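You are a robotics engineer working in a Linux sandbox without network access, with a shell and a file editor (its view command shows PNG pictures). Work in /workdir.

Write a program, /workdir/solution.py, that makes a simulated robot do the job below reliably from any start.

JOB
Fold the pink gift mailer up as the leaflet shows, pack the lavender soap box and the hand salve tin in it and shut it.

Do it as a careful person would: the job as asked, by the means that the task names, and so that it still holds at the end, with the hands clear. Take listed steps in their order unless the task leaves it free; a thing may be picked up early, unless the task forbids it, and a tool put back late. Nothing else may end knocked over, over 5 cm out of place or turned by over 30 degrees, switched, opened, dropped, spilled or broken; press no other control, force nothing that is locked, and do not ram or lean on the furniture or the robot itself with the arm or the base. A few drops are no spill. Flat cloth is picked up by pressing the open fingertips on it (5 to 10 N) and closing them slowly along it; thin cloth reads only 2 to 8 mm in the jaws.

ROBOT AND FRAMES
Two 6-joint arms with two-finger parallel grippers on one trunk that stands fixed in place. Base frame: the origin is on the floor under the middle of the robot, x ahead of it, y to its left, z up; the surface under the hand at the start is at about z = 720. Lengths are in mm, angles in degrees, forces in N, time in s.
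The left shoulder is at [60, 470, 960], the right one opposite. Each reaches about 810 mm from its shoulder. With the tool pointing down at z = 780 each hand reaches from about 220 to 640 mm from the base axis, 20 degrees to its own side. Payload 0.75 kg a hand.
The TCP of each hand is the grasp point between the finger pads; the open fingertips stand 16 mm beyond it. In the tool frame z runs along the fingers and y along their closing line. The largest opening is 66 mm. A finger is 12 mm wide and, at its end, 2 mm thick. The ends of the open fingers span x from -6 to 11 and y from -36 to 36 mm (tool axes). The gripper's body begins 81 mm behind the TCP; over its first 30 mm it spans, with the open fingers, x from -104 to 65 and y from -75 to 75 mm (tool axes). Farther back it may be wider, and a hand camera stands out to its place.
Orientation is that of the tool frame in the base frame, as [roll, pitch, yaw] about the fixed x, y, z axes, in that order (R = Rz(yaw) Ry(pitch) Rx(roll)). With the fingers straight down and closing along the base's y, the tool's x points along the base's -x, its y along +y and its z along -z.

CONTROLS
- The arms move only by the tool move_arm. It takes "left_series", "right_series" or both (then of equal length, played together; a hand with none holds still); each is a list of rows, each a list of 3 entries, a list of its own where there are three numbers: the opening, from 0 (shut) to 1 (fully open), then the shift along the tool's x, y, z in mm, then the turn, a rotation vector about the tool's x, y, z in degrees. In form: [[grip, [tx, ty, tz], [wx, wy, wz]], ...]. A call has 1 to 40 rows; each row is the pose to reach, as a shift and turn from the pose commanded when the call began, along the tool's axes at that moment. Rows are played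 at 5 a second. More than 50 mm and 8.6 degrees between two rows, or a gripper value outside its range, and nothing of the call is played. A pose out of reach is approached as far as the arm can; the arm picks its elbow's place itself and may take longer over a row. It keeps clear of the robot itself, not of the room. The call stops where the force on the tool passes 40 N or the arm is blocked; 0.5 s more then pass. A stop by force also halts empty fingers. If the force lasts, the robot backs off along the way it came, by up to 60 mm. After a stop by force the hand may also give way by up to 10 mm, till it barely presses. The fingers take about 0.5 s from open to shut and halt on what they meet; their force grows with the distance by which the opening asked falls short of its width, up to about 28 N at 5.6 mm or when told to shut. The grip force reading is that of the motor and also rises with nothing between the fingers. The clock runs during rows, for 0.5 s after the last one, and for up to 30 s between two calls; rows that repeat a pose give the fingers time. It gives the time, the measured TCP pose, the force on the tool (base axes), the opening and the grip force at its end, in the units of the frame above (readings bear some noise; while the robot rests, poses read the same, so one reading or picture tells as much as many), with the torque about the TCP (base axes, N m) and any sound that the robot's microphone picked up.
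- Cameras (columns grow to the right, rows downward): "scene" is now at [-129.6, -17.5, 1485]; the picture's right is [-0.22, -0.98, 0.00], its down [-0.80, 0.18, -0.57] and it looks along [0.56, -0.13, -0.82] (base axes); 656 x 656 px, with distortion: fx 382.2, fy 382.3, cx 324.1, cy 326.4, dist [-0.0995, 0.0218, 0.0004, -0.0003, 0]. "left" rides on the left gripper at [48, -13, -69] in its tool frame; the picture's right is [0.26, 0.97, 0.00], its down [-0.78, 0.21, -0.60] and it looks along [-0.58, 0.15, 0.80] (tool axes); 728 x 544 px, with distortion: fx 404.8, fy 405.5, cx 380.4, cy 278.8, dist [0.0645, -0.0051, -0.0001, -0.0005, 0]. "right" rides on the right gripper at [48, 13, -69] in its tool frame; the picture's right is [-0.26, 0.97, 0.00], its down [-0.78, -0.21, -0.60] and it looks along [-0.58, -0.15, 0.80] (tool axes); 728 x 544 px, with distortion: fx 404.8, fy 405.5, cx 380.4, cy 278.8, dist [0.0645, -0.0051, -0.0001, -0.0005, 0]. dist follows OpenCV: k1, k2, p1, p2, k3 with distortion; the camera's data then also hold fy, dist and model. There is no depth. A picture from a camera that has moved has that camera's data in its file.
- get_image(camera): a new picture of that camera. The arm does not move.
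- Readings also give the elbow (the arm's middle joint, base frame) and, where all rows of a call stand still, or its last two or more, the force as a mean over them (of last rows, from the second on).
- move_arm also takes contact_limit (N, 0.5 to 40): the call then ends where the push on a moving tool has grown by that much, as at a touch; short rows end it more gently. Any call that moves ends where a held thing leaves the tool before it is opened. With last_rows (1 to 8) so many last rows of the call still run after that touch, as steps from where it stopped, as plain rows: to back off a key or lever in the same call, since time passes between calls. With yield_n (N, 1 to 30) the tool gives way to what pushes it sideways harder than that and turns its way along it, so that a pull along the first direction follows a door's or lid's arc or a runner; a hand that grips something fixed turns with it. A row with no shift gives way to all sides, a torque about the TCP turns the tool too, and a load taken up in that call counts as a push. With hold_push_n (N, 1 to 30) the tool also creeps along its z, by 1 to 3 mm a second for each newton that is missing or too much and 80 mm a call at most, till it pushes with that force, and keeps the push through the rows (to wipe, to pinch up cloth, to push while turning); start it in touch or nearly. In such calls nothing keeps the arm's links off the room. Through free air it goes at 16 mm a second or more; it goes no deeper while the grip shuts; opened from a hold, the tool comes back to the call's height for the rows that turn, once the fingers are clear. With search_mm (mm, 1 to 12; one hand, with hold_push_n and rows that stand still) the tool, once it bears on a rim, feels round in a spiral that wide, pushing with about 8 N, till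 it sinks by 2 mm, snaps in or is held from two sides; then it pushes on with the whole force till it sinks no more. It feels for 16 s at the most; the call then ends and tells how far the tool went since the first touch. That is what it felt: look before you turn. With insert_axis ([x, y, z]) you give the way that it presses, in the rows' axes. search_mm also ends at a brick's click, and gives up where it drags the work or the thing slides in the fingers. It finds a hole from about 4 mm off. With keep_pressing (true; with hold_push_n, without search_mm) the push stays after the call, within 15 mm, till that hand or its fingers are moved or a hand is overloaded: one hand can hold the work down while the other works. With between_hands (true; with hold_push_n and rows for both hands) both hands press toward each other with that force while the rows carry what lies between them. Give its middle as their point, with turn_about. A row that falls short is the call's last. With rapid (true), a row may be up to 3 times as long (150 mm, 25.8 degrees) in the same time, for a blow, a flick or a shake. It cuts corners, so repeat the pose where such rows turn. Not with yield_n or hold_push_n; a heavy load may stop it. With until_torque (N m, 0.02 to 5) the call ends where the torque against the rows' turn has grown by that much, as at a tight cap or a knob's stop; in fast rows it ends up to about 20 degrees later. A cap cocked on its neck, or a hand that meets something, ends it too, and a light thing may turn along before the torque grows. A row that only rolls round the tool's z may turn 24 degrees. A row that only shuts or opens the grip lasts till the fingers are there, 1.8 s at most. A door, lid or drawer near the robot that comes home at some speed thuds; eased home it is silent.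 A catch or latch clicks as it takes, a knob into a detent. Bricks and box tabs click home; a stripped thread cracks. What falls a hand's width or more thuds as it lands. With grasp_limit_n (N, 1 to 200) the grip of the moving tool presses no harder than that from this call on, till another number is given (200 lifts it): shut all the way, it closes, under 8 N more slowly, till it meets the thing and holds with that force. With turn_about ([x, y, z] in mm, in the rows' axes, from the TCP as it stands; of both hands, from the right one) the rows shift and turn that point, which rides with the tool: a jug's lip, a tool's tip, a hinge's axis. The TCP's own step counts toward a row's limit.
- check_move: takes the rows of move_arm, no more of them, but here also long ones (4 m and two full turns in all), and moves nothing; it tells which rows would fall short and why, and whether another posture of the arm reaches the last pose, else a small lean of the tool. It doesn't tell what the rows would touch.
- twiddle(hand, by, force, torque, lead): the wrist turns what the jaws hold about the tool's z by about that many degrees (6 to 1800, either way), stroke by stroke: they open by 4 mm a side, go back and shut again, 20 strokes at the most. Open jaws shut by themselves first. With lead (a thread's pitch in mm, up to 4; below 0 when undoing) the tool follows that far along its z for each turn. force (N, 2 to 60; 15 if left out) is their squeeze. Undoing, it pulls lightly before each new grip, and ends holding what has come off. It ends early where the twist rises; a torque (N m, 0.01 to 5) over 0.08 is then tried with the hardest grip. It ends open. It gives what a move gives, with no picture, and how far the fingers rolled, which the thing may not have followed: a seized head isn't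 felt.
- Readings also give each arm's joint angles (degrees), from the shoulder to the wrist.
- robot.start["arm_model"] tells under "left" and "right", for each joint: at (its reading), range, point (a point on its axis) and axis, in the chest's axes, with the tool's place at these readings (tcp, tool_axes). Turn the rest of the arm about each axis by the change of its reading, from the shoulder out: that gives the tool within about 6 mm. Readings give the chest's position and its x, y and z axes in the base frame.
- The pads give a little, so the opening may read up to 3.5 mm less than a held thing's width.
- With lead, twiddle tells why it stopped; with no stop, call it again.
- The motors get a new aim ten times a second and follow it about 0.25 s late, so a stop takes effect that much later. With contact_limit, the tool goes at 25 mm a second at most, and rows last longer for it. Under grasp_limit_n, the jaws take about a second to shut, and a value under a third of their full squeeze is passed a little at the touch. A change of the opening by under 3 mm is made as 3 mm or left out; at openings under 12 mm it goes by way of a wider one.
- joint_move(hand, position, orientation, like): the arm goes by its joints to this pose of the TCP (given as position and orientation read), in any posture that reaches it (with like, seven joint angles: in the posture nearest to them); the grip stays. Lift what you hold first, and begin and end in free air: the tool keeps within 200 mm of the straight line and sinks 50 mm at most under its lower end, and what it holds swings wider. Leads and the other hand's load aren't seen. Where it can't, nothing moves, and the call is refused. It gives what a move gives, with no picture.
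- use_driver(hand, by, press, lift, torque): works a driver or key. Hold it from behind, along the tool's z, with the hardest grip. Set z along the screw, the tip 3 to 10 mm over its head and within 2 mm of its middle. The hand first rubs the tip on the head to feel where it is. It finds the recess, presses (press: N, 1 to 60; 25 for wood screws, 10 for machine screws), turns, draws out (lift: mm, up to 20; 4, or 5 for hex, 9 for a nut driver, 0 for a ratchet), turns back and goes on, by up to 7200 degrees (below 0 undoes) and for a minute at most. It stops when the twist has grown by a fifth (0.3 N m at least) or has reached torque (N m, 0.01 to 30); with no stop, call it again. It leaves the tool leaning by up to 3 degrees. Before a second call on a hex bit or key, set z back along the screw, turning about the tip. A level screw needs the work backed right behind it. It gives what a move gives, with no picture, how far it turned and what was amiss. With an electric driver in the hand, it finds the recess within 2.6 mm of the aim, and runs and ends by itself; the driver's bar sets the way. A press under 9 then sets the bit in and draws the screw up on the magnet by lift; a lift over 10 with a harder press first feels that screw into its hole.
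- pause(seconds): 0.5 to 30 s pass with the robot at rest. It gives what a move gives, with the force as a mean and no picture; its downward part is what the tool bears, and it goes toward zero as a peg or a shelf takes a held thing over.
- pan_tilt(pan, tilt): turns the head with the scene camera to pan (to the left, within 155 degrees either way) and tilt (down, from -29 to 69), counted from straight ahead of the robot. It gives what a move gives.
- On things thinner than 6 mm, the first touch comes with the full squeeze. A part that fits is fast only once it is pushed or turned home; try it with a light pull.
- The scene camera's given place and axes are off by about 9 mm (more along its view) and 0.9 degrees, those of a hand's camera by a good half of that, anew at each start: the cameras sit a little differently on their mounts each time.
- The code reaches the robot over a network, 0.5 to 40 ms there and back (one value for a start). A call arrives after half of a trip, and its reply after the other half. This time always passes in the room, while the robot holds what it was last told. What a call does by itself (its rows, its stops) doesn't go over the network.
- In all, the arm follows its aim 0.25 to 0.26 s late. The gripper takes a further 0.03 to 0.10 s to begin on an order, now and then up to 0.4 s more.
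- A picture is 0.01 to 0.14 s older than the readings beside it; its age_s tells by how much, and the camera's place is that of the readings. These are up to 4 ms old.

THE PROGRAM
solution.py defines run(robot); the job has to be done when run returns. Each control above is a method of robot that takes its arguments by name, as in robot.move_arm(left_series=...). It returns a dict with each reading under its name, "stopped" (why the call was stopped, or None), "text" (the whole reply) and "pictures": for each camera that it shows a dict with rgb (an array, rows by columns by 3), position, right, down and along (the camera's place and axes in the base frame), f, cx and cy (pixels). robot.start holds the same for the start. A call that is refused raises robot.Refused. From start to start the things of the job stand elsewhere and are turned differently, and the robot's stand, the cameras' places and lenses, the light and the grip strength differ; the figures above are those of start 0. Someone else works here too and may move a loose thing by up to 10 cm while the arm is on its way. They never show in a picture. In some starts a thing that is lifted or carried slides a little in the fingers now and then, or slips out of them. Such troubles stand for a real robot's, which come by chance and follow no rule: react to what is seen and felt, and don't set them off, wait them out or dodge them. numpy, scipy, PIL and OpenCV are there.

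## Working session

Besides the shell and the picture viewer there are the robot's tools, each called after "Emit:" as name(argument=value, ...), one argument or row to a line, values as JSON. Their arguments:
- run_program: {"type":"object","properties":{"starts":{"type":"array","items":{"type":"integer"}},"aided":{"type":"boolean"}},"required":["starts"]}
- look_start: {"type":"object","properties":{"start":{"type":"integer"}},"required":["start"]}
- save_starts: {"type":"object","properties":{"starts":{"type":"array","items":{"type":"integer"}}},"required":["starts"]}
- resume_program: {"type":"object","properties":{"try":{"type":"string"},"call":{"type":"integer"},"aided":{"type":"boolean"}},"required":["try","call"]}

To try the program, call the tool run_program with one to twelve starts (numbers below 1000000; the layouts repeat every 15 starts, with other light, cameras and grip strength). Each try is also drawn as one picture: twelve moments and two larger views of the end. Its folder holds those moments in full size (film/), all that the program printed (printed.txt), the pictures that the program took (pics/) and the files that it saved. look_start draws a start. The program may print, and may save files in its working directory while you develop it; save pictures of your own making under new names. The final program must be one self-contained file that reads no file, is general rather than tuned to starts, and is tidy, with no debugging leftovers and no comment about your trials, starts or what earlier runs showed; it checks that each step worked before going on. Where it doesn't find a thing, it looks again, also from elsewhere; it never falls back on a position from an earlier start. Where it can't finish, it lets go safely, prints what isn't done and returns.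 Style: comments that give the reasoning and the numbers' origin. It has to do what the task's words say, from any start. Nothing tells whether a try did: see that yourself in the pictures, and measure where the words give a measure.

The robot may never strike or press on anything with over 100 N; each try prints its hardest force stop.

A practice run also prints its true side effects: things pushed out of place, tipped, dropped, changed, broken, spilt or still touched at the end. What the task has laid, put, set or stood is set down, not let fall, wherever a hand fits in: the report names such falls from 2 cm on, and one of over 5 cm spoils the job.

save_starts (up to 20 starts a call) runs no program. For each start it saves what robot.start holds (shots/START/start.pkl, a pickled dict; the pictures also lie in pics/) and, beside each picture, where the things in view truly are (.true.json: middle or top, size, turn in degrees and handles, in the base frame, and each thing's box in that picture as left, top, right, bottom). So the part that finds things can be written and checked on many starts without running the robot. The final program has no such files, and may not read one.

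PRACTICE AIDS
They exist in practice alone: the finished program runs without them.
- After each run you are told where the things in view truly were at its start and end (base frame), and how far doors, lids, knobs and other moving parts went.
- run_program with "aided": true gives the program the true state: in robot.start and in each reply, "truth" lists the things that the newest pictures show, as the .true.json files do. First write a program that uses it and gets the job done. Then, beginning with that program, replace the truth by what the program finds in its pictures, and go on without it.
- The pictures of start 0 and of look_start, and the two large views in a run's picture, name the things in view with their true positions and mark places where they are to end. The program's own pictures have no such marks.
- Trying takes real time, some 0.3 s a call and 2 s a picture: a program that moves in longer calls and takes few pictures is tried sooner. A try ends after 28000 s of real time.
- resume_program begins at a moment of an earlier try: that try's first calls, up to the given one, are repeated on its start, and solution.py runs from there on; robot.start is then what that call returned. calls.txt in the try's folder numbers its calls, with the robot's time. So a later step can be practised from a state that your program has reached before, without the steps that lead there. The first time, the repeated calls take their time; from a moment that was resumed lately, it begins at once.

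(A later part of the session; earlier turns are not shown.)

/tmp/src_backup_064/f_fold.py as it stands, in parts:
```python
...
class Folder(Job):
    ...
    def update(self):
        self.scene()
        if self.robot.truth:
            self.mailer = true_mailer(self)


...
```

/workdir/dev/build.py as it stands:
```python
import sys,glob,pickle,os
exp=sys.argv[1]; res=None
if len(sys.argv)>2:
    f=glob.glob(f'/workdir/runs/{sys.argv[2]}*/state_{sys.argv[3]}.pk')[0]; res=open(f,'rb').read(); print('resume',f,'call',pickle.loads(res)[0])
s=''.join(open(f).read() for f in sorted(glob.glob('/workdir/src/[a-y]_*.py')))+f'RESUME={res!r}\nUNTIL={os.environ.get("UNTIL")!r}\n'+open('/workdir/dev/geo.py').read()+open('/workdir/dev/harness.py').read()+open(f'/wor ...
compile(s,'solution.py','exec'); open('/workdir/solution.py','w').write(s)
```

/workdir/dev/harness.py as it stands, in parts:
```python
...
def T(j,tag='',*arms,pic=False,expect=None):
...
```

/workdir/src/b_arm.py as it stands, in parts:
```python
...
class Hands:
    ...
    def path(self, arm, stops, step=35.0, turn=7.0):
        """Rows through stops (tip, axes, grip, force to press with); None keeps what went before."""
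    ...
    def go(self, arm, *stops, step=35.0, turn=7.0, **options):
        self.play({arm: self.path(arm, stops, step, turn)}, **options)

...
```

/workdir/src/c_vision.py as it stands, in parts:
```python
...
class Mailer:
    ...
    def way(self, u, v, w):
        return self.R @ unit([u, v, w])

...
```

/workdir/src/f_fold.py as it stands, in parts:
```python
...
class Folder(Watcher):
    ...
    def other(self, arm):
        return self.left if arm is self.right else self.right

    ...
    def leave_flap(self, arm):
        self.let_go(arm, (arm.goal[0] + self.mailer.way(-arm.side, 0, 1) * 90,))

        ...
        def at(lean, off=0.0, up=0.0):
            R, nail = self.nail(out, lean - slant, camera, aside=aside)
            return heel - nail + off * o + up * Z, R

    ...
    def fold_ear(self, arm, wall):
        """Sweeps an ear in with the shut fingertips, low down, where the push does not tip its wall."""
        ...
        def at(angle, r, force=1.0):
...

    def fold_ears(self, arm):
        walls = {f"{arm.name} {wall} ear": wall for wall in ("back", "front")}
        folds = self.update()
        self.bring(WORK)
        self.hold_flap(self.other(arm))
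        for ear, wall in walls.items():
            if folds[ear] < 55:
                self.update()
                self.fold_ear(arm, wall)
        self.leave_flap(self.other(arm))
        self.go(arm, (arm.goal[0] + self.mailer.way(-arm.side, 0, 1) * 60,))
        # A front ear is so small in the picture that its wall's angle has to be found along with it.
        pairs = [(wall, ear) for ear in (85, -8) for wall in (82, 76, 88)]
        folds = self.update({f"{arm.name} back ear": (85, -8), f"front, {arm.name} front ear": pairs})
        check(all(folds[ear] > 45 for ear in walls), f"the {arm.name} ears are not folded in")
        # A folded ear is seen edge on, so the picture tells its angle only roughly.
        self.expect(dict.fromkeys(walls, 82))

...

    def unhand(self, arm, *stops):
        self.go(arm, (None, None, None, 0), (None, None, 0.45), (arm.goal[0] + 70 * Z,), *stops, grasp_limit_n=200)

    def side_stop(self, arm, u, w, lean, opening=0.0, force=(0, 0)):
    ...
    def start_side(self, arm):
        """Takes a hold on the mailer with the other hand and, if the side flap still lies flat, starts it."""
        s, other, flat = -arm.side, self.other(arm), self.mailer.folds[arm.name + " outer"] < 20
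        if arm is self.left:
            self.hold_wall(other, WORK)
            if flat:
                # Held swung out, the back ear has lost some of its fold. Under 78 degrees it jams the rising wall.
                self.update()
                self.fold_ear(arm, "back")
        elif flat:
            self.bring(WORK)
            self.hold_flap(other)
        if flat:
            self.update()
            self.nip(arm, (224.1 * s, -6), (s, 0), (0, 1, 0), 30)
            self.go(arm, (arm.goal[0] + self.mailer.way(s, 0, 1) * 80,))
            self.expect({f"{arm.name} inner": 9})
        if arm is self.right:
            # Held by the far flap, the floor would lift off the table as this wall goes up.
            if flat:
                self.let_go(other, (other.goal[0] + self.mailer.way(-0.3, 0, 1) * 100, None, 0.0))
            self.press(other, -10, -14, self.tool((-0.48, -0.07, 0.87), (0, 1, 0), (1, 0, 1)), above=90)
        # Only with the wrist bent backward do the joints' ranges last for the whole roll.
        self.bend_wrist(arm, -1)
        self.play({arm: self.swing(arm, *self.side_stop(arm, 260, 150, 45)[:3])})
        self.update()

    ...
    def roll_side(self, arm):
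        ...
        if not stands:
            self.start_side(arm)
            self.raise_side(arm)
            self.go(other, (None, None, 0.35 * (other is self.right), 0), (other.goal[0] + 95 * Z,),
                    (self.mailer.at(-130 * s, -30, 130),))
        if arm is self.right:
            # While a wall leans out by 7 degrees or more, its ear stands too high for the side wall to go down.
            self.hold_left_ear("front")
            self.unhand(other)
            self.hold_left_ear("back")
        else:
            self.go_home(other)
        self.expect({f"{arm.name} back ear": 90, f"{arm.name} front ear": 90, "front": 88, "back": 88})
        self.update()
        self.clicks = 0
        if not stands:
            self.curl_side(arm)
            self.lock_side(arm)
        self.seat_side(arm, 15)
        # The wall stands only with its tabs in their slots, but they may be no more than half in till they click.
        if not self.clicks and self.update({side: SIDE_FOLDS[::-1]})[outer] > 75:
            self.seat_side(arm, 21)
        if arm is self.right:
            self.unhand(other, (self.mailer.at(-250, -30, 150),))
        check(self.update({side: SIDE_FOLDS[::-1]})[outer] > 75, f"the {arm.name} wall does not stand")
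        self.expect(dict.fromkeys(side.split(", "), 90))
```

```bash
cd /workdir && cat runs/118_start302/log.txt | cut -c1-300
```

```text
   see [402.7   6.8 -86.8] 0.83 {'back': 90, 'left outer': 4, 'left top': -2, 'left inner': -2} err [-1.8 -1.4  0.3]
   see [403.7   6.  -87.1] 0.78 {'back': 90} err [-1.7 -0.2  0.3]
   see [401.   13.5 -89.9] 0.81 {'back': 89} err [-1.5 -0.7  0.2]
[221] left back ear: F=89 B=91 tuck=-1 rfe=90 rbe=90 lfe=104 lbe=156 rO=90 rT=83 rI=98 rW=-1 | off [-1.2 2.3] -0.5 | l miss [-1 2 -0] F [-3 -2 1] w 0 f-/left back ear:1 f+/left front ear:-1 cube/left wing:-2
   see [403.6  13.3 -89.9] 0.80 {'back': 91} err [ 0.3 -1.9  0.4]
   nip heel -0.1 slant 0.1
[232] nipped: lfe=76 lbe=83 lI=1 | off [-1.9 -0.2] -0.4 | l miss [-3 -0 -0] F [-3 -2 16] w 66 f+/left outer:-0 f+/left top:-0 f-/left inner:-2 f-/table:1
[233] tilted: lT=14 lI=20 | off [-1.9 -0.2] -0.4 | l miss [-2 0 1] F [-10 -2 20] w 64 f+/left back ear:-3 f+/left front ear:-9 f+/left outer:-0 f+/left top:-0 f-/left inner:-2 cube/left wing:-2
   see [402.1  14.2 -90.3] 0.84 {'back': 90} err [-1.3 -1.   0.1]
[242] under: lT=9 lI=18 | off [1.8 3.6] -0.1 | l miss [-0 1 2] F [-5 2 -2] w 0 f-/left inner:-1
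[244] bent: lbe=89 lO=87 lT=86 lI=20 | off [1.9 4.4] -0.5 | l miss [ 1 -5 -6] F [-1 2 7] w 31 f+/left front ear:-2 f+/left outer:1 f-/left inner:0
[245] astride: lT=85 lI=17 | off [1.9 4.4] -0.5 | l miss [ 1 -5 -6] F [-1 -1 1] w 31 f+/left front ear:-3 f+/left outer:1 f-/left inner:0
   see [407.1  11.5 -90.9] 0.78 {'back': 90} err [ 0.6 -0.4 -0.2]
[249] ridge: B=90 rI=97 lO=88 lT=99 lI=23 | off [0.4 0.3] -0.0 | l miss [ 1 -8 -7] F [-3 -3 22] w 33 f+/left front ear:-3 f+/left outer:0 f-/left top:0 f-/left inner:-0
[250] curl 22: lO=90 lI=57 | off [2.8 6.5] -0.4 | l miss [3 0 2] F [-2 -2 3] w 29 f+/left front ear:-7 f+/left outer:0 f-/left inner:1
MARK curlleft call 250 t 578.9
[252] squeezed: lT=78 lI=103 | off [-0.4 4.6] -0.6 tilt 0 z 727.0 | l miss [-0 -1 0] F [ 2 2 -2] w 8 f+/left front ear:-7 f+/left outer:-1 f+/left top:1 f-/left top:1 f-/left inner:-1
[254] slid 0 ff 24.1: | off [-0.9 3.6] -0.1 | l miss [-1 -3 2] F [-6 -7 20] w 8 f+/left front ear:-8 f+/left outer:-1 f+/left top:1 f-/left top:1 f-/left inner:-0
[256] squeezed: lT=79 lI=101 | off [-2.5 4.4] 0.2 tilt 1 z 727.0 | l miss [-2 -1 -2] F [ 2 1 -3] w 8 f+/left front ear:-7 f+/left outer:-1 f+/left top:-0 f-/left inner:-0
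   MSG 258 heard: click, click
[258] slid 2 ff 6.4: lT=80 lI=100 | off [-2.9 2.5] 0.4 | l miss [-3 -3 -4] F [-2 -2 9] w 9 f+/left front ear:-8 f+/left outer:-0 f-/left inner:0
[261] seated: lT=84 lI=96 | off [-2.7 2.3] -0.0 | l miss [-1 0 -0] F [ 2 4 12] w 0 f+/left outer:0 f-/left outer:1 f+/left top:-1 f-/left top:-0 f+/left inner:-1 f-/left inner:0
   see [409.7  14.4 -90.5] 0.86 {'back': 89, 'left outer': 88, 'left top': 91, 'left inner': 90} err [ 0.5 -0.8 -0.1]
[266] DONE the left wall: | off [-0.8 -0.5] 0.1
MARK left call 266 t 610.5
```

```bash
cd /workdir && ls runs/118_start302 runs/118_start302/film
```

```text
runs/118_start302:
calls.txt
film
film.png
log.txt
p214_scene.pkl
p214_scene.png
p217_scene.pkl
p217_scene.png
p219_scene.pkl
p219_scene.png
p223_scene.pkl
p223_scene.png
p240_scene.pkl
p240_scene.png
p248_scene.pkl
p248_scene.png
p266_scene.pkl
p266_scene.png
pics
printed.txt
solution.py
state_curlleft.pk
state_left.pk

runs/118_start302/film:
00_0s.png
01_24s.png
02_72s.png
03_103s.png
04_138s.png
05_187s.png
06_265s.png
07_335s.png
08_419s.png
09_485s.png
10_572s.png
11_610s.png
```

View /workdir/runs/118_start302/film.png

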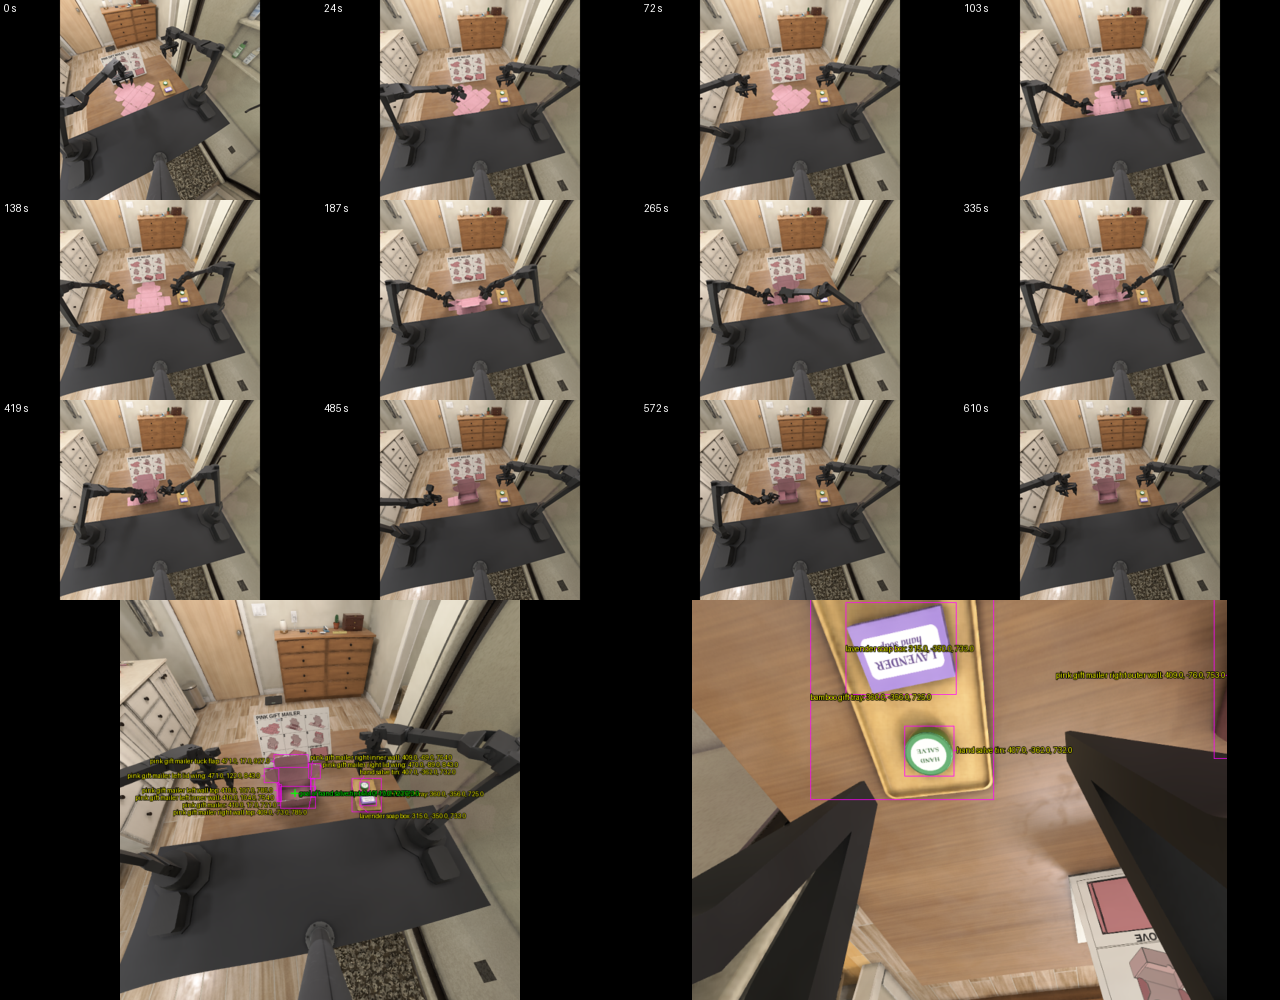

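```bash
cd /workdir && python3 -c "
import cv2,numpy as np
ims=[]
for n in (219,223,240,248,266):
    im=cv2.imread(f'runs/118_start302/p{n}_scene.png')[240:370,190:340]
    ims.append(cv2.resize(im,None,fx=3.4,fy=3.4,interpolation=cv2.INTER_CUBIC))
ims.append(ims[0]*0)
cv2.imwrite('/tmp/z.png',np.vstack([np.hstack(ims[:3]),np.hstack(ims[3:])]))"
```

```text
(no output)
```

View /tmp/z.png

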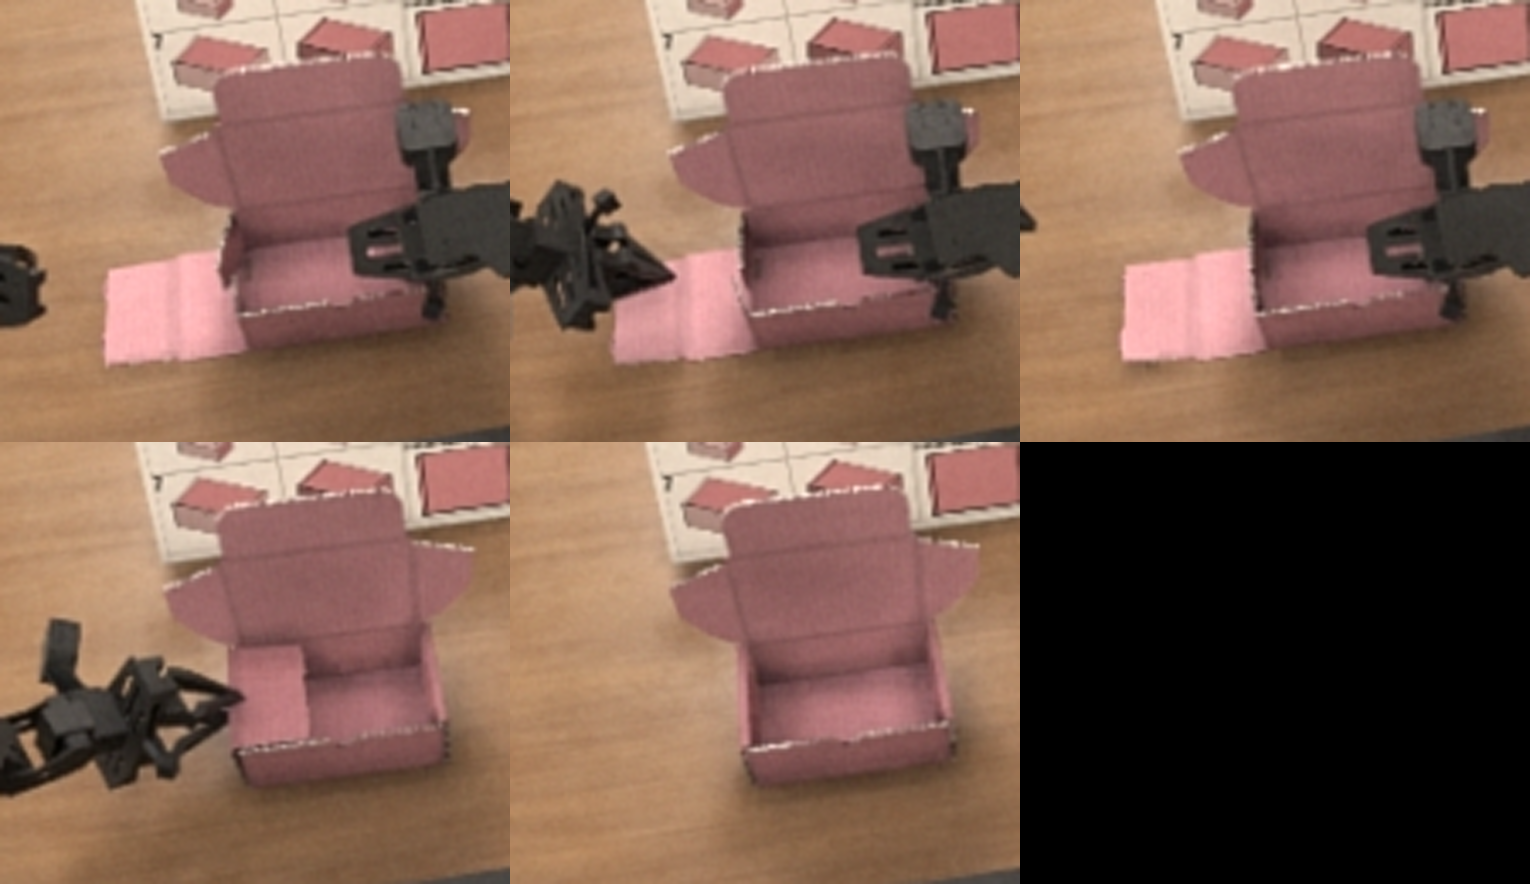

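```bash
cd /workdir && cat > /tmp/e.py <<'EOF'
import sys; sys.path.insert(0,'dev'); from ed import sub
sub('f_fold.py','''            if flat:
                # Held swung out, the back ear has lost some of its fold. Under 78 degrees it jams the rising wall.
                self.update()
                self.fold_ear(arm, "back")
        elif flat:''','''            # Held swung out, the back ear has lost some of its fold; an ear under 78 degrees jams the rising wall.
            # The finger that sweeps it in again catches the front ear on its way out, so that one comes last.
            for wall in ("back", "front") if flat else ():
                self.update()
                self.fold_ear(arm, wall)
        elif flat:''')
EOF
python3 /tmp/e.py; UNTIL=left python3 dev/build.py e40 115_start302 right; python3 dev/dry.py 2>&1 | cut -c1-250 | head -40
```

```text
resume /workdir/runs/115_start302/state_right.pk call 213
[218] left back ear: | l q [ 41 42 106 127 19 54] f+/left back ear:1 f-/left back ear:0 f+/left front ear:-9 cube/left wing:-1
[221] left front ear: | l q [36 45 99 71 45 51] f-/left back ear:-2 f+/left front ear:-0 rail/left wing:-3
  DRY swing left ['d405/left wing:4', 'd405/left wing:8'] ['roll_side:1409', 'start_side:1302', 'nip:1037']
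   nip heel 0.0 slant -0.0
[231] nipped: | l q [ 38 36 103 2 39 -144] f+/left inner:-1 f-/left inner:-1
[232] tilted: | l q [ 49 49 79 -20 76 -123] cube/left wing:0
[240] under: | l q [ 14 36 118 -103 -45 126] f-/left inner:0
[242] bent: | l q [ 37 39 125 -30 -51 86] f+/left back ear:-2
[243] astride: | l q [ 37 38 125 -30 -50 86] f+/left back ear:-2 f+/left outer:-0 f-/left inner:-2
[246] ridge: | l q [ 37 39 124 -30 -51 86] f+/left outer:-0 f-/left top:-0 f-/left inner:-3
[247] curl 22: | l q [ 58 40 100 120 -32 -72] f+/left outer:0 f-/left inner:0
MARK curlleft call 247 t 89.2
[249] squeezed: | l q [ 58 38 100 124 -35 -78] f+/left back ear:-1 f-/left back ear:-2 f+/left front ear:-0 f-/left front ear:-1 f+/left outer:-4 f+/left top:-3 f-/left top:-3 f-/left inner:-4
[251] slid 0 ff 0: | l q [ 58 39 100 123 -34 -76] f+/left back ear:-1 f-/left back ear:-2 f+/left front ear:-0 f-/left front ear:-1 f+/left outer:-4 f+/left top:-4 f-/left top:0 f+/left inner:1 f-/left inner:-15
[253] squeezed: | l q [ 58 38 100 125 -35 -78] f+/left back ear:-1 f-/left back ear:-2 f+/left front ear:-0 f-/left front ear:-1 f+/left outer:-4 f+/left top:-3 f-/left top:-3 f-/left inner:-4
[255] slid 0 ff 0: | l q [ 58 39 100 123 -34 -76] f+/left back ear:-1 f-/left back ear:-2 f+/left front ear:-0 f-/left front ear:-1 f+/left outer:-4 f+/left top:-4 f-/left top:0 f+/left inner:1 f-/left inner:-15
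[257] squeezed: | l q [ 58 38 100 125 -35 -78] f+/left back ear:-1 f-/left back ear:-2 f+/left front ear:-0 f-/left front ear:-1 f+/left outer:-4 f+/left top:-3 f-/left top:-3 f-/left inner:-4
[259] slid 0 ff 0: | l q [ 58 39 100 123 -34 -76] f+/left back ear:-1 f-/left back ear:-2 f+/left front ear:-0 f-/left front ear:-1 f+/left outer:-4 f+/left top:-4 f-/left top:0 f+/left inner:1 f-/left inner:-15
[261] squeezed: | l q [ 58 38 100 125 -35 -78] f+/left back ear:-1 f-/left back ear:-2 f+/left front ear:-0 f-/left front ear:-1 f+/left outer:-4 f+/left top:-3 f-/left top:-3 f-/left inner:-4
[263] slid 0 ff 0: | l q [ 58 39 100 123 -34 -76] f+/left back ear:-1 f-/left back ear:-2 f+/left front ear:-0 f-/left front ear:-1 f+/left outer:-4 f+/left top:-4 f-/left top:0 f+/left inner:1 f-/left inner:-15
[265] squeezed: | l q [ 58 38 100 125 -35 -78] f+/left back ear:-1 f-/left back ear:-2 f+/left front ear:-0 f-/left front ear:-1 f+/left outer:-4 f+/left top:-3 f-/left top:-3 f-/left inner:-4
[267] slid 0 ff 0: | l q [ 58 39 100 123 -34 -76] f+/left back ear:-1 f-/left back ear:-2 f+/left front ear:-0 f-/left front ear:-1 f+/left outer:-4 f+/left top:-4 f-/left top:0 f+/left inner:1 f-/left inner:-15
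[270] seated: | l q [ 57 32 99 143 -39 -7] f+/left outer:0 f-/left outer:1 f+/left top:-3 f-/left top:-3 f+/left inner:-3 f-/left inner:-2
  DRY tight left 0.2 [ 57.  32.  99. -37.  38. 173.] ['roll_side:1429', 'seat_side:1398']
[276] seated: | l q [ 57 32 99 -37 38 173] f+/left outer:0 f-/left outer:1 f+/left top:-3 f-/left top:-3 f+/left inner:-3 f-/left inner:-2
  DRY tight left 0.2 [ 57.  32.  99. -37.  38. 173.] ['roll_side:1429', 'seat_side:1400', 'let_go:357']
[278] DONE the left wall:
MARK left call 278 t 148.19999999999996
dry ok, time 148
min y [np.float64(-377.0000000000002)]
```

```bash
cd /workdir && cat > /tmp/e.py <<'EOF'
import sys; sys.path.insert(0,'dev'); from ed import sub
sub('f_fold.py','''            for wall in ("back", "front") if flat else ():
                self.update()
                self.fold_ear(arm, wall)
''','''            if flat:
                self.sweep_ears(arm, ("back", "front"))
''')
sub('f_fold.py','''    def fold_ears(self, arm):
''','''    def sweep_ears(self, arm, walls):
        for wall in walls:
            self.update()
            self.fold_ear(arm, wall)
        self.go(arm, (arm.goal[0] + self.mailer.way(-arm.side, 0, 1) * 60,))

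    def fold_ears(self, arm):
''')
sub('f_fold.py','''        for ear, wall in walls.items():
            if folds[ear] < 55:
                self.update()
                self.fold_ear(arm, wall)
        self.leave_flap(self.other(arm))
        self.go(arm, (arm.goal[0] + self.mailer.way(-arm.side, 0, 1) * 60,))
''','''        self.sweep_ears(arm, [wall for ear, wall in walls.items() if folds[ear] < 55])
        self.leave_flap(self.other(arm))
''')
EOF
python3 /tmp/e.py; UNTIL=left python3 dev/build.py e40 115_start302 right; python3 dev/dry.py 2>&1 | cut -c1-250 | head -8
```

```text
resume /workdir/runs/115_start302/state_right.pk call 213
[218] left back ear: | l q [ 41 42 106 127 19 54] f+/left back ear:1 f-/left back ear:0 f+/left front ear:-9 cube/left wing:-1
[221] left front ear: | l q [36 45 99 71 45 51] f-/left back ear:-2 f+/left front ear:-0 rail/left wing:-3
   nip heel 0.0 slant -0.0
[232] nipped: | l q [ 38 36 103 2 39 -144] f+/left inner:-1 f-/left inner:-1
[233] tilted: | l q [ 49 49 79 -20 76 -123] cube/left wing:0
[241] under: | l q [ 14 36 118 -103 -45 126] f-/left inner:0
[243] bent: | l q [ 37 39 125 -30 -51 86] f+/left back ear:-2
[244] astride: | l q [ 37 38 125 -30 -50 86] f+/left back ear:-2 f+/left outer:-0 f-/left inner:-2
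```

Emit:
resume_program(
  try="runs/115_start302",
  call=213,
  aided=true,
)

```text
start 302: the program ran to its end; ended at 618 s after 56 calls; force stops 0; side effects: none; picture: runs/119_start302/film.png
truly, at the start (base frame, mm): pink gift mailer middle [350.0, -28.0, 721.0], turned -55.0 degrees; lavender soap box middle [315.0, -350.0, 733.0], turned -93.0 degrees; pink gift mailer inside top [354.0, -26.0, 723.0], turned -55.0 degrees; hand salve tin middle [407.0, -362.0, 732.0], turned -97.0 degrees; pink gift mailer back wall middle [425.0, 24.0, 721.0], turned to -0.0 degrees (shut 90.0, open 0.0); pink gift mailer left outer wall middle [279.0, 74.0, 721.0], turned to -0.0 degrees (shut 90.0, open 0.0); pink gift mailer left back ear middle [357.0, 118.0, 721.0], turned to 0.0 degrees (shut 90.0, open 0.0); pink gift mailer left wall top middle [259.0, 103.0, 721.0], turned to 0.0 degrees (shut 90.0, open 0.0); pink gift mailer front wall middle [276.0, -80.0, 721.0], turned to 0.0 degrees (shut 90.0, open 0.0); pink gift mailer left front ear middle [211.0, 16.0, 721.0], turned to -0.0 degrees (shut 90.0, open 0.0); pink gift mailer lid middle [498.0, 74.0, 721.0], turned to -0.0 degrees (shut 90.0, open 0.0); pink gift mailer left inner wall middle [239.0, 131.0, 721.0], turned to 0.0 degrees (shut 90.0, open 0.0); pink gift mailer left lid wing middle [438.0, 161.0, 721.0], turned to 0.0 degrees (shut 90.0, open 0.0); pink gift mailer right back ear middle [490.0, -73.0, 721.0], turned to 0.0 degrees (shut 90.0, open 0.0); pink gift mailer right outer wall middle [422.0, -131.0, 721.0], turned to -0.0 degrees (shut 90.0, open 0.0); pink gift mailer right front ear middle [344.0, -175.0, 721.0], turned to -0.0 degrees (shut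 90.0, open 0.0)
truly, at the end (base frame, mm): pink gift mailer middle [414.0, 12.0, 721.0], turned -91.0 degrees; lavender soap box middle [315.0, -350.0, 733.0], turned -93.0 degrees; pink gift mailer inside top [418.0, 12.0, 723.0], turned -91.0 degrees; hand salve tin middle [407.0, -362.0, 732.0], turned -97.0 degrees; bamboo gift tray middle [360.0, -356.0, 725.0], turned -97.0 degrees; pink gift mailer left lid wing middle [477.0, 116.0, 843.0], turned to 0.9 degrees (shut 90.0, open 0.0); pink gift mailer left wall top middle [417.0, 103.0, 785.0], turned to 86.1 degrees (shut 90.0, open 0.0); pink gift mailer right lid wing middle [473.0, -94.0, 843.0], turned to -1.3 degrees (shut 90.0, open 0.0); pink gift mailer right wall top middle [412.0, -78.0, 785.0], turned to 82.1 degrees (shut 90.0, open 0.0); pink gift mailer left inner wall middle [417.0, 99.0, 754.0], turned to 93.3 degrees (shut 90.0, open 0.0); pink gift mailer left back ear middle [450.0, 102.0, 752.0], turned to 89.5 degrees (shut 90.0, open 0.0); pink gift mailer right outer wall middle [412.0, -81.0, 753.0], turned to 89.6 degrees (shut 90.0, open 0.0); pink gift mailer right inner wall middle [412.0, -74.0, 754.0], turned to 97.2 degrees (shut 90.0, open 0.0); pink gift mailer tuck flap middle [476.0, 11.0, 927.0], turned to -1.1 degrees (shut 90.0, open 0.0); pink gift mailer lid middle [475.0, 11.0, 842.0], turned to 0.0 degrees (shut 90.0, open 0.0); pink gift mailer front wall middle [355.0, 14.0, 753.0], turned to 89.3 degrees (shut 90.0, open 0.0)
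truly, parts that move: pink gift mailer back wall turns from 90 (shut) to 0 (open) degrees: -0 at the start, -0 to 91.1 on the way, 89.5 at the end; pink gift mailer left outer wall turns from 90 (shut) to 0 (open) degrees: -0 at the start, -0.1 to 90 on the way, 89.6 at the end; pink gift mailer left back ear turns from 90 (shut) to 0 (open) degrees: 0 at the start, 0 to 156.4 on the way, 89.5 at the end; pink gift mailer left wall top turns from 90 (shut) to 0 (open) degrees: 0 at the start, -0.1 to 99.1 on the way, 86.1 at the end; pink gift mailer front wall turns from 90 (shut) to 0 (open) degrees: 0 at the start, 0 to 89.3 on the way, 89.3 at the end; pink gift mailer left front ear turns from 90 (shut) to 0 (open) degrees: -0 at the start, -0 to 103.3 on the way, 89.3 at the end; pink gift mailer lid turns from 90 (shut) to 0 (open) degrees: -0 at the start, -0 to 0.1 on the way, 0 at the end; pink gift mailer left inner wall turns from 90 (shut) to 0 (open) degrees: 0 at the start, 0 to 99.4 on the way, 93.3 at the end
```

```bash
cd /workdir && cat runs/119_start302/log.txt | cut -c1-300
```

```text
   see [403.2   7.  -86.8] 0.83 {'back': 90, 'left outer': 3, 'left top': -1, 'left inner': -1} err [-1.3 -1.2  0.2]
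   see [402.5   6.7 -87.1] 0.82 {'back': 90} err [-2.  -0.5  0. ]
   see [403.2  13.1 -90.3] 0.83 {'back': 90} err [-1.2 -0.7  0.1]
[221] left back ear: F=89 B=91 tuck=-1 lfe=103 lbe=156 rO=90 rT=83 rI=98 rW=-1 | off [-1.3 1.4] -0.5 | l miss [-2 2 0] F [-2 -4 2] w 0 f-/left back ear:0 f+/left front ear:-1 cube/left wing:-3
   see [405.2  12.7 -90.2] 0.85 {'back': 91} err [ 0.7 -1.9  0.5]
[225] left front ear: lfe=77 lbe=83 lW=2 | off [-0.3 3.1] -2.2 tilt 2 z 725.0 | l miss [-13 16 -1] F [-8 3 -1] w 0 f-/left back ear:-1 f+/left front ear:-11 f-/left front ear:-11 rail/left wing:-8
   see [406.3  12.8 -91.5] 0.86 {'back': 90} err [-1.  -1.   0.1]
   nip heel 0.2 slant -0.2
[237] nipped: lfe=85 | off [-1. 0.4] -0.1 | l miss [-2 -1 -0] F [-2 -1 14] w 66 f+/left outer:-0 f+/left top:-0 f-/left inner:-2 f-/table:1
[238] tilted: lT=14 lI=20 | off [-1. 0.4] -0.1 | l miss [-1 -1 0] F [-8 -2 17] w 64 f+/left back ear:-3 f+/left front ear:-6 f+/left outer:-0 f+/left top:-0 f-/left inner:-2 cube/left wing:-1
   see [405.5  13.3 -91.1] 0.85 {'back': 90} err [-1.2 -0.5  0.4]
[247] under: lT=9 lI=17 | off [2.5 3. ] -0.2 | l miss [ 0 -0 1] F [-3 1 -1] w 0 f-/left inner:-1
[249] bent: B=90 lfe=89 lbe=89 lO=87 lT=77 lI=19 | off [2.4 3.2] -0.5 | l miss [ 1 -4 -4] F [-1 3 8] w 31 f+/left outer:0 f-/left inner:0
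[250] astride: lT=80 lI=16 | off [2.4 3.2] -0.5 | l miss [ 1 -4 -5] F [-1 -1 3] w 31 f+/left outer:0 f-/left inner:0
   see [409.8  10.2 -91.5] 0.79 {'back': 90} err [ 0.4 -0.4  0. ]
[254] ridge: lO=88 lT=99 lI=23 | off [-0.4 -0.4] -0.0 | l miss [ 1 -8 -8] F [-5 -3 22] w 33 f+/left outer:1 f-/left top:-0 f-/left inner:-0
[255] curl 22: lO=90 lI=57 | off [1.5 5.4] -0.2 | l miss [ 2 -0 3] F [-2 -1 4] w 28 f+/left outer:-0 f-/left inner:0
MARK curlleft call 255 t 589.6
   MSG 256 stopped in row 9 (left hand): the held thing left the tool; the commanded pose is now the measured one
   MSG 257 joint_move ['heard: click, click']
[259] squeezed: lT=82 lI=99 | off [-0.5 4.9] -0.2 | l miss [-0 -1 1] F [ 3 2 -1] w 8 f+/left outer:-1 f+/left top:0 f-/left top:1 f-/left inner:-1
[261] slid 2 ff 5.5: | off [-0.7 3.9] -0.0 | l miss [-1 -2 -3] F [-0 -1 9] w 9 f+/left outer:-0 f-/left inner:-0
[264] seated: lT=86 lI=93 | off [-0.3 4.6] -0.1 | l miss [-1 0 -1] F [ 3 4 12] w 0 f+/left outer:-0 f-/left outer:0 f+/left top:-1 f-/left top:-0 f+/left inner:-1 f-/left inner:-0
   see [414.3   9.8 -91.3] 0.85 {'back': 89, 'left outer': 88, 'left top': 91, 'left inner': 90} err [ 0.7 -0.7  0.1]
[269] DONE the left wall: | off [-0.7 -0.7] -0.1
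MARK left call 269 t 618.4
```

```bash
cd /workdir && cat > /tmp/e.py <<'EOF'
import sys; sys.path.insert(0,'dev'); from ed import sub
sub('f_fold.py','''            # Held swung out, the back ear has lost some of its fold; an ear under 78 degrees jams the rising wall.
            # The finger that sweeps it in again catches the front ear on its way out, so that one comes last.
            if flat:
                self.sweep_ears(arm, ("back", "front"))
''','')
sub('f_fold.py','''    def sweep_ears(self, arm, walls):
        for wall in walls:
            self.update()
            self.fold_ear(arm, wall)
        self.go(arm, (arm.goal[0] + self.mailer.way(-arm.side, 0, 1) * 60,))

''','')
sub('f_fold.py','''        self.sweep_ears(arm, [wall for ear, wall in walls.items() if folds[ear] < 55])
        self.leave_flap(self.other(arm))
''','''        for ear, wall in walls.items():
            if folds[ear] < 55:
                self.update()
                self.fold_ear(arm, wall)
        self.leave_flap(self.other(arm))
        self.go(arm, (arm.goal[0] + self.mailer.way(-arm.side, 0, 1) * 60,))
''')
sub('f_fold.py','''    def unhand(self, arm, *stops):
        self.go(arm, (None, None, None, 0), (None, None, 0.45), (arm.goal[0] + 70 * Z,), *stops, grasp_limit_n=200)
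''','''    def leave_left_ear(self, nudge=0.0):
        """Lets go of the ear; the outer finger nudges it inward on the way."""
        arm = self.left
        spot = arm.goal[0] + self.mailer.way(nudge, 0, 0)
        self.go(arm, (None, None, None, 0), (None, None, 0.45), (spot,), (), step=10, grasp_limit_n=200)
        T(self, "nudged", arm)
        self.go(arm, (spot + 70 * Z,))
''')
sub('f_fold.py','''            self.unhand(other)
''','''            self.leave_left_ear()
''')
sub('f_fold.py','''            self.unhand(other, (self.mailer.at(-250, -30, 150),))
''','''            # Friction would keep the ear swung out, and at under 78 degrees it jams the left wall as that rises.
            # The finger is 23 mm outside the ear's plane, so 34 mm push the ear in to about 105 degrees.
            self.leave_left_ear(34)
            self.go(other, (self.mailer.at(-250, -30, 150),))
''')
EOF
python3 /tmp/e.py; grep -n "unhand" src/*.py; grep -n "def way" -A3 src/c_vision.py; UNTIL=left python3 dev/build.py e40 115_start302 curlright; cat dev/e40.py | head -3; grep -ln "curl_side\|lock_side" dev/e*.py
```

```text
170:    def way(self, u, v, w):
171-        return self.R @ unit([u, v, w])
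172-
173-    def frame(self, panel):
resume /workdir/runs/115_start302/state_curlright.pk call 199

def run(robot):
    j=begin(robot); names='cal back front rears lears right left soap tin rwing lwing shut'.split()
dev/e56.py
```

```bash
cd /workdir && sed -i 's/spot = arm.goal\[0\] + self.mailer.way(nudge, 0, 0)/spot = arm.goal[0] + nudge * self.mailer.way(1, 0, 0)/' src/f_fold.py && UNTIL=left python3 dev/build.py e40 115_start302 lears; python3 dev/dry.py 2>&1 | cut -c1-250 | grep -v "squeezed\|slid"
```

```text
resume /workdir/runs/115_start302/state_lears.pk call 158
   nip heel -0.0 slant -0.0
[169] nipped: | r q [ 39 39 97 5 43 -143] f+/right inner:-1 f-/right inner:-0
[170] tilted: | r q [ 49 53 70 -16 81 -124]
  DRY tray right [ 451. -324.  750.] ['roll_side:1410', 'raise_side:1328']
[182] under: | r q [ 17 38 114 -100 -44 130] f+/right inner:0
[184] bent: | r q [ 39 40 119 -26 -47 87] f-/right back ear:0
[185] astride: | r q [ 39 40 119 -26 -47 88] f-/right back ear:1 f-/right outer:-0 f+/right inner:-2
[189] ear held: | l q [ 54 37 94 -18 41 67] f+/left front ear:-6
[190] nudged: | l q [ 54 37 94 -18 41 67]
[194] ear held: | l q [ 55 36 114 -116 28 143] f+/left back ear:1 f-/left back ear:-5 f-/left front ear:-5
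[195] ridge: | r q [ 39 41 119 -26 -47 87] f-/right outer:1 f+/right top:-0 f+/right inner:-3
[196] curl 22: | r q [ 58 43 93 129 -34 -78] f-/right outer:0 f+/right inner:0
MARK curlright call 196 t 89.00000000000001
[201] eased: | l q [ 55 36 114 -115 27 143] f-/left back ear:-3 f-/left front ear:-2
[206] eased: | l q [ 55 35 114 -115 27 142] f-/left back ear:-3 f-/left front ear:-2
[221] seated: | r q [ 57 36 92 149 -42 -10] f-/right outer:0 f+/right top:-2 f-/right top:-3 f+/right inner:-2 f-/right inner:-3
[227] seated: | r q [ 57 36 92 -31 42 170] f-/right outer:0 f+/right top:-2 f-/right top:-3 f+/right inner:-2 f-/right inner:-3
[230] nudged: | l q [ 58 38 107 -104 27 133] f+/left back ear:-2
[232] DONE the right wall:
MARK right call 232 t 154.89999999999998
   nip heel 0.0 slant -0.0
[244] nipped: | l q [ 38 36 103 2 39 -144] f+/left inner:-1 f-/left inner:-1
[245] tilted: | l q [ 49 49 79 -20 76 -123]
[253] under: | l q [ 14 36 118 -103 -45 126] f-/left inner:0
[255] bent: | l q [ 37 39 125 -30 -51 86] f+/left back ear:-2
[256] astride: | l q [ 37 38 125 -30 -50 86] f+/left back ear:-2 f+/left outer:-0 f-/left inner:-2
[259] ridge: | l q [ 37 39 124 -30 -51 86] f+/left outer:-0 f-/left top:-0 f-/left inner:-3
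[260] curl 22: | l q [ 58 40 100 120 -32 -72] f+/left outer:0 f-/left inner:0
MARK curlleft call 260 t 218.49999999999997
[283] seated: | l q [ 57 32 99 143 -39 -7] f+/left outer:0 f-/left outer:1 f+/left top:-3 f-/left top:-3 f+/left inner:-3 f-/left inner:-2
  DRY tight left 0.2 [ 57.  32.  99. -37.  38. 173.] ['roll_side:1429', 'seat_side:1398']
[289] seated: | l q [ 57 32 99 -37 38 173] f+/left outer:0 f-/left outer:1 f+/left top:-3 f-/left top:-3 f+/left inner:-3 f-/left inner:-2
  DRY tight left 0.2 [ 57.  32.  99. -37.  38. 173.] ['roll_side:1429', 'seat_side:1400', 'let_go:357']
[291] DONE the left wall:
MARK left call 291 t 277.5
dry ok, time 278
min y [np.float64(-444.6968677722633)]
```

Emit:
resume_program(
  try="runs/115_start302",
  call=158,
  aided=true,
)

```text
start 302: the program ran to its end; ended at 594 s after 107 calls; force stops 0; side effects: none; picture: runs/120_start302/film.png
truly, at the start (base frame, mm): pink gift mailer middle [350.0, -28.0, 721.0], turned -55.0 degrees; lavender soap box middle [315.0, -350.0, 733.0], turned -93.0 degrees; pink gift mailer inside top [354.0, -26.0, 723.0], turned -55.0 degrees; hand salve tin middle [407.0, -362.0, 732.0], turned -97.0 degrees; pink gift mailer back wall middle [425.0, 24.0, 721.0], turned to -0.0 degrees (shut 90.0, open 0.0); pink gift mailer left outer wall middle [279.0, 74.0, 721.0], turned to -0.0 degrees (shut 90.0, open 0.0); pink gift mailer left back ear middle [357.0, 118.0, 721.0], turned to 0.0 degrees (shut 90.0, open 0.0); pink gift mailer left wall top middle [259.0, 103.0, 721.0], turned to 0.0 degrees (shut 90.0, open 0.0); pink gift mailer front wall middle [276.0, -80.0, 721.0], turned to 0.0 degrees (shut 90.0, open 0.0); pink gift mailer left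 front ear middle [211.0, 16.0, 721.0], turned to -0.0 degrees (shut 90.0, open 0.0); pink gift mailer lid middle [498.0, 74.0, 721.0], turned to -0.0 degrees (shut 90.0, open 0.0); pink gift mailer left inner wall middle [239.0, 131.0, 721.0], turned to 0.0 degrees (shut 90.0, open 0.0); pink gift mailer left lid wing middle [438.0, 161.0, 721.0], turned to 0.0 degrees (shut 90.0, open 0.0); pink gift mailer right back ear middle [490.0, -73.0, 721.0], turned to 0.0 degrees (shut 90.0, open 0.0); pink gift mailer right outer wall middle [422.0, -131.0, 721.0], turned to -0.0 degrees (shut 90.0, open 0.0); pink gift mailer right front ear middle [344.0, -175.0, 721.0], turned to -0.0 degrees (shut 90.0, open 0.0)
truly, at the end (base frame, mm): pink gift mailer middle [409.0, 15.0, 721.0], turned -91.0 degrees; lavender soap box middle [315.0, -350.0, 733.0], turned -93.0 degrees; pink gift mailer inside top [413.0, 15.0, 723.0], turned -91.0 degrees; hand salve tin middle [407.0, -362.0, 732.0], turned -97.0 degrees; bamboo gift tray middle [360.0, -356.0, 725.0], turned -97.0 degrees; pink gift mailer left lid wing middle [471.0, 119.0, 843.0], turned to 0.0 degrees (shut 90.0, open 0.0); pink gift mailer left wall top middle [410.0, 105.0, 785.0], turned to 85.4 degrees (shut 90.0, open 0.0); pink gift mailer right lid wing middle [469.0, -91.0, 843.0], turned to 0.0 degrees (shut 90.0, open 0.0); pink gift mailer left outer wall middle [410.0, 108.0, 753.0], turned to 89.6 degrees (shut 90.0, open 0.0); pink gift mailer right wall top middle [408.0, -76.0, 785.0], turned to 86.4 degrees (shut 90.0, open 0.0); pink gift mailer left inner wall middle [410.0, 101.0, 754.0], turned to 94.0 degrees (shut 90.0, open 0.0); pink gift mailer left back ear middle [443.0, 104.0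, 752.0], turned to 89.5 degrees (shut 90.0, open 0.0); pink gift mailer right front ear middle [375.0, -75.0, 752.0], turned to 89.5 degrees (shut 90.0, open 0.0); pink gift mailer right outer wall middle [408.0, -79.0, 753.0], turned to 89.6 degrees (shut 90.0, open 0.0); pink gift mailer right inner wall middle [408.0, -72.0, 754.0], turned to 93.0 degrees (shut 90.0, open 0.0); pink gift mailer right back ear middle [441.0, -76.0, 752.0], turned to 89.5 degrees (shut 90.0, open 0.0)
truly, parts that move: pink gift mailer back wall turns from 90 (shut) to 0 (open) degrees: -0 at the start, -0 to 142.3 on the way, 89.1 at the end; pink gift mailer left outer wall turns from 90 (shut) to 0 (open) degrees: -0 at the start, -5.4 to 90 on the way, 89.6 at the end; pink gift mailer left back ear turns from 90 (shut) to 0 (open) degrees: 0 at the start, -13 to 159.1 on the way, 89.5 at the end; pink gift mailer left wall top turns from 90 (shut) to 0 (open) degrees: 0 at the start, -0.8 to 98.6 on the way, 85.4 at the end; pink gift mailer front wall turns from 90 (shut) to 0 (open) degrees: 0 at the start, 0 to 148.4 on the way, 89.2 at the end; pink gift mailer left front ear turns from 90 (shut) to 0 (open) degrees: -0 at the start, -27.8 to 167.9 on the way, 89.2 at the end; pink gift mailer lid turns from 90 (shut) to 0 (open) degrees: -0 at the start, -9.6 to -0 on the way, 0 at the end; pink gift mailer left inner wall turns from 90 (shut) to 0 (open) degrees: 0 at the start, 0 to 109.6 on the way, 94 at the end
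```

```bash
cd /workdir && cat runs/120_start302/log.txt | cut -c1-260
```

```text
   see [404.7  13.1 -89.3] 0.88 {'back': 74, 'right outer': 2, 'right top': -1, 'right inner': -2} err [-1.2 -0.4 -0.1]
   see [406.9  12.9 -89.3] 0.94 {'back': 76} err [ 0.7 -0.3 -0.1]
   nip heel -0.7 slant 0.2
[171] nipped: rfe=81 rbe=79 lfe=85 lbe=81 | off [-0.3 -0.7] 0.1 | r miss [ 1 -1 -0] F [-1 1 11] w 65 f-/right outer:-1 f-/right top:-1 f+/right inner:-2 f+/table:0
[172] tilted: rfe=82 rT=10 rI=24 | off [-0.3 -0.7] 0.1 | r miss [ 1 -1 0] F [ 9 -3 18] w 63 f-/right back ear:-7 f-/right front ear:-8 f-/right outer:0 f-/right top:0 f+/right inner:-2
   see [407.   12.5 -89.2] 0.94 {'back': 75} err [ 0.2 -0.1  0.1]
[185] under: F=84 B=74 rfe=81 rI=21 | off [-0.5 -0.2] 0.0 | r miss [-1 -2 1] F [ 5 1 -1] w 0 f+/right inner:-1
[187] bent: F=82 rfe=90 rbe=98 rO=90 rT=60 rI=26 | off [-0.5 -0.2] 0.0 | r miss [-2 -3 -2] F [ 3 -0 11] w 32 f-/right outer:-0 f+/right inner:-1
[188] astride: rT=57 rI=21 | off [-0.5 -0.2] 0.0 | r miss [-2 -3 -1] F [ 0 -2 3] w 31 f-/right outer:0 f+/right inner:-1
[192] ear held: F=92 rbe=93 rO=89 rT=52 rI=18 | off [-2.7 -0.2] 0.0 | l miss [-2 -2 -1] F [-4 -5 9] w 3 f+/left front ear:-3
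[193] nudged: F=90 | off [-2.7 -0.2] 0.0 | l miss [1 1 0] F [-3 -1 1] w 29
[197] ear held: B=88 rbe=90 lbe=72 rO=90 rT=50 | off [-0.4 0.5] -0.9 | l miss [-2 3 -0] F [-0 1 7] w 2 f+/left back ear:-1 f-/left back ear:0 f-/left front ear:-0
   see [407.4  12.6 -90.3] 0.87 {'back': 89} err [-0.1 -0.3 -0.2]
[199] ridge: rO=86 rT=90 rI=29 | off [-0.2 -0.7] -0.1 | r miss [ 1 -1 -6] F [ 4 0 19] w 32 f-/right outer:1 f+/right top:-0 f+/right inner:-1
[200] curl 22: rO=90 rT=99 rI=58 | off [-0.7 -0.7] -0.1 | r miss [-1 2 1] F [ 4 -1 3] w 27 f-/right outer:-0 f+/right inner:0
MARK curlright call 200 t 454.0
[201] eased: | off [-0.7 -0.2] -0.1 | l miss [-0 0 -1] F [1 0 1] w 2 f+/left back ear:-1 f-/left back ear:-0 f-/left front ear:0
   MSG 202 stopped in row 9 (right hand): the held thing left the tool; the commanded pose is now the measured one
[205] squeezed: lbe=70 rT=80 rI=100 lO=1 | off [ 2. -1.9] -0.3 tilt 2 z 724.0 | r miss [ 1 0 -0] F [-4 1 0] w 8 f-/right outer:-1 f-/right top:-0 f+/right inner:0
   MSG 207 heard: click, click
[207] slid 2 ff 6.5: F=89 | off [ 1.4 -3.2] -0.8 | r miss [ 1 -2 -4] F [0 0 9] w 9 f-/right outer:-0 f+/right inner:0
[210] seated: rT=86 rI=93 | off [ 0.3 -2.1] -0.3 | r miss [-0 -1 -1] F [-1 2 14] w 0 f+/right outer:0 f-/right outer:-1 f+/right top:-0 f-/right top:-1 f+/right inner:-0 f-/right inner:-1
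[215] nudged: tuck=-1 lbe=86 lO=0 | off [ 9.4 -2.9] -0.6 | l miss [-3 1 -1] F [-3 -1 2] w 29 f+/left back ear:0
   see [403.3   1.  -90.6] 0.89 {'back': 88, 'right outer': 89, 'right top': 91, 'right inner': 90} err [-1.1 -1.1  0.3]
[218] DONE the right wall: lbe=81 | off [-1.2 1.1] -0.3
MARK right call 218 t 488.0
   see [403.2   0.6 -90.5] 0.85 {'back': 88, 'left outer': 2, 'left top': -1, 'left inner': 0} err [-1.2 -1.5  0.4]
   see [403.    0.1 -90.6] 0.87 {'back': 88} err [-1.5 -0.4  0.2]
   see [403.5  12.  -90.4] 0.85 {'back': 88} err [-0.9 -0.3 -0.1]
   nip heel -0.0 slant 0.1
[233] nipped: lI=1 | off [-0.6 1.1] -0.2 | l miss [-1 -0 0] F [-1 0 13] w 66 f+/left outer:-0 f+/left top:-0 f-/left inner:-2
[234] tilted: lT=12 lI=21 | off [-0.6 1.1] -0.2 | l miss [-1 -0 -0] F [-8 -3 17] w 64 f+/left back ear:-4 f+/left front ear:-6 f+/left outer:-0 f+/left top:-0 f-/left inner:-2
   see [403.3  12.3 -90.6] 0.86 {'back': 88} err [-1.2 -0.2 -0.1]
[243] under: lT=8 lI=19 | off [0.7 2.2] -0.1 | l miss [-1 0 1] F [-5 2 -1] w 0 f-/left inner:-1
[245] bent: lfe=89 lbe=89 lO=87 lT=87 lI=23 | off [0.7 2.2] -0.1 | l miss [-0 -5 -6] F [-3 2 7] w 31 f+/left outer:0 f-/left inner:-0
[246] astride: lI=20 | off [0.7 2.2] -0.1 | l miss [-0 -5 -7] F [-1 -1 1] w 31 f+/left outer:0 f-/left inner:-0
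   see [406.7  10.  -91.1] 0.84 {'back': 88} err [ 0.3 -0.2 -0.1]
[250] ridge: lO=88 lT=99 lI=24 | off [ 0.1 -0.2] 0.4 | l miss [ 1 -7 -8] F [-3 -2 22] w 33 f+/left outer:0 f-/left top:-0 f-/left inner:-0
[251] curl 22: lO=89 lI=59 | off [3.3 4.7] -0.6 | l miss [ 3 -0 1] F [-2 -0 2] w 27 f+/left outer:-0 f-/left inner:0
MARK curlleft call 251 t 566.2
   MSG 252 stopped in row 9 (left hand): the held thing left the tool; the commanded pose is now the measured one
[255] squeezed: lT=75 lI=105 | off [-1.7 2.8] -0.3 tilt 1 z 726.0 | l miss [-1 -2 -1] F [ 2 2 -0] w 8 f+/left outer:-1 f+/left top:-0 f-/left inner:-0
   MSG 257 heard: click, click
[257] slid 2 ff 5.4: lT=80 lI=100 | off [-2.2 1.7] 0.1 | l miss [-2 -3 -4] F [-2 -2 8] w 9 f+/left outer:-0 f-/left inner:0
[260] seated: lT=85 lI=94 | off [-2.2 1.8] -0.1 | l miss [-0 0 -0] F [ 2 2 14] w 0 f+/left outer:1 f-/left outer:1 f+/left top:-1 f-/left top:0 f+/left inner:-1 f-/left inner:0
   see [409.   11.9 -90.9] 0.84 {'back': 89, 'left outer': 88, 'left top': 91, 'left inner': 90} err [ 0.5 -0.9 -0.1]
[265] DONE the left wall: B=89 | off [-0.9 -0.5] 0.1
MARK left call 265 t 594.2
```

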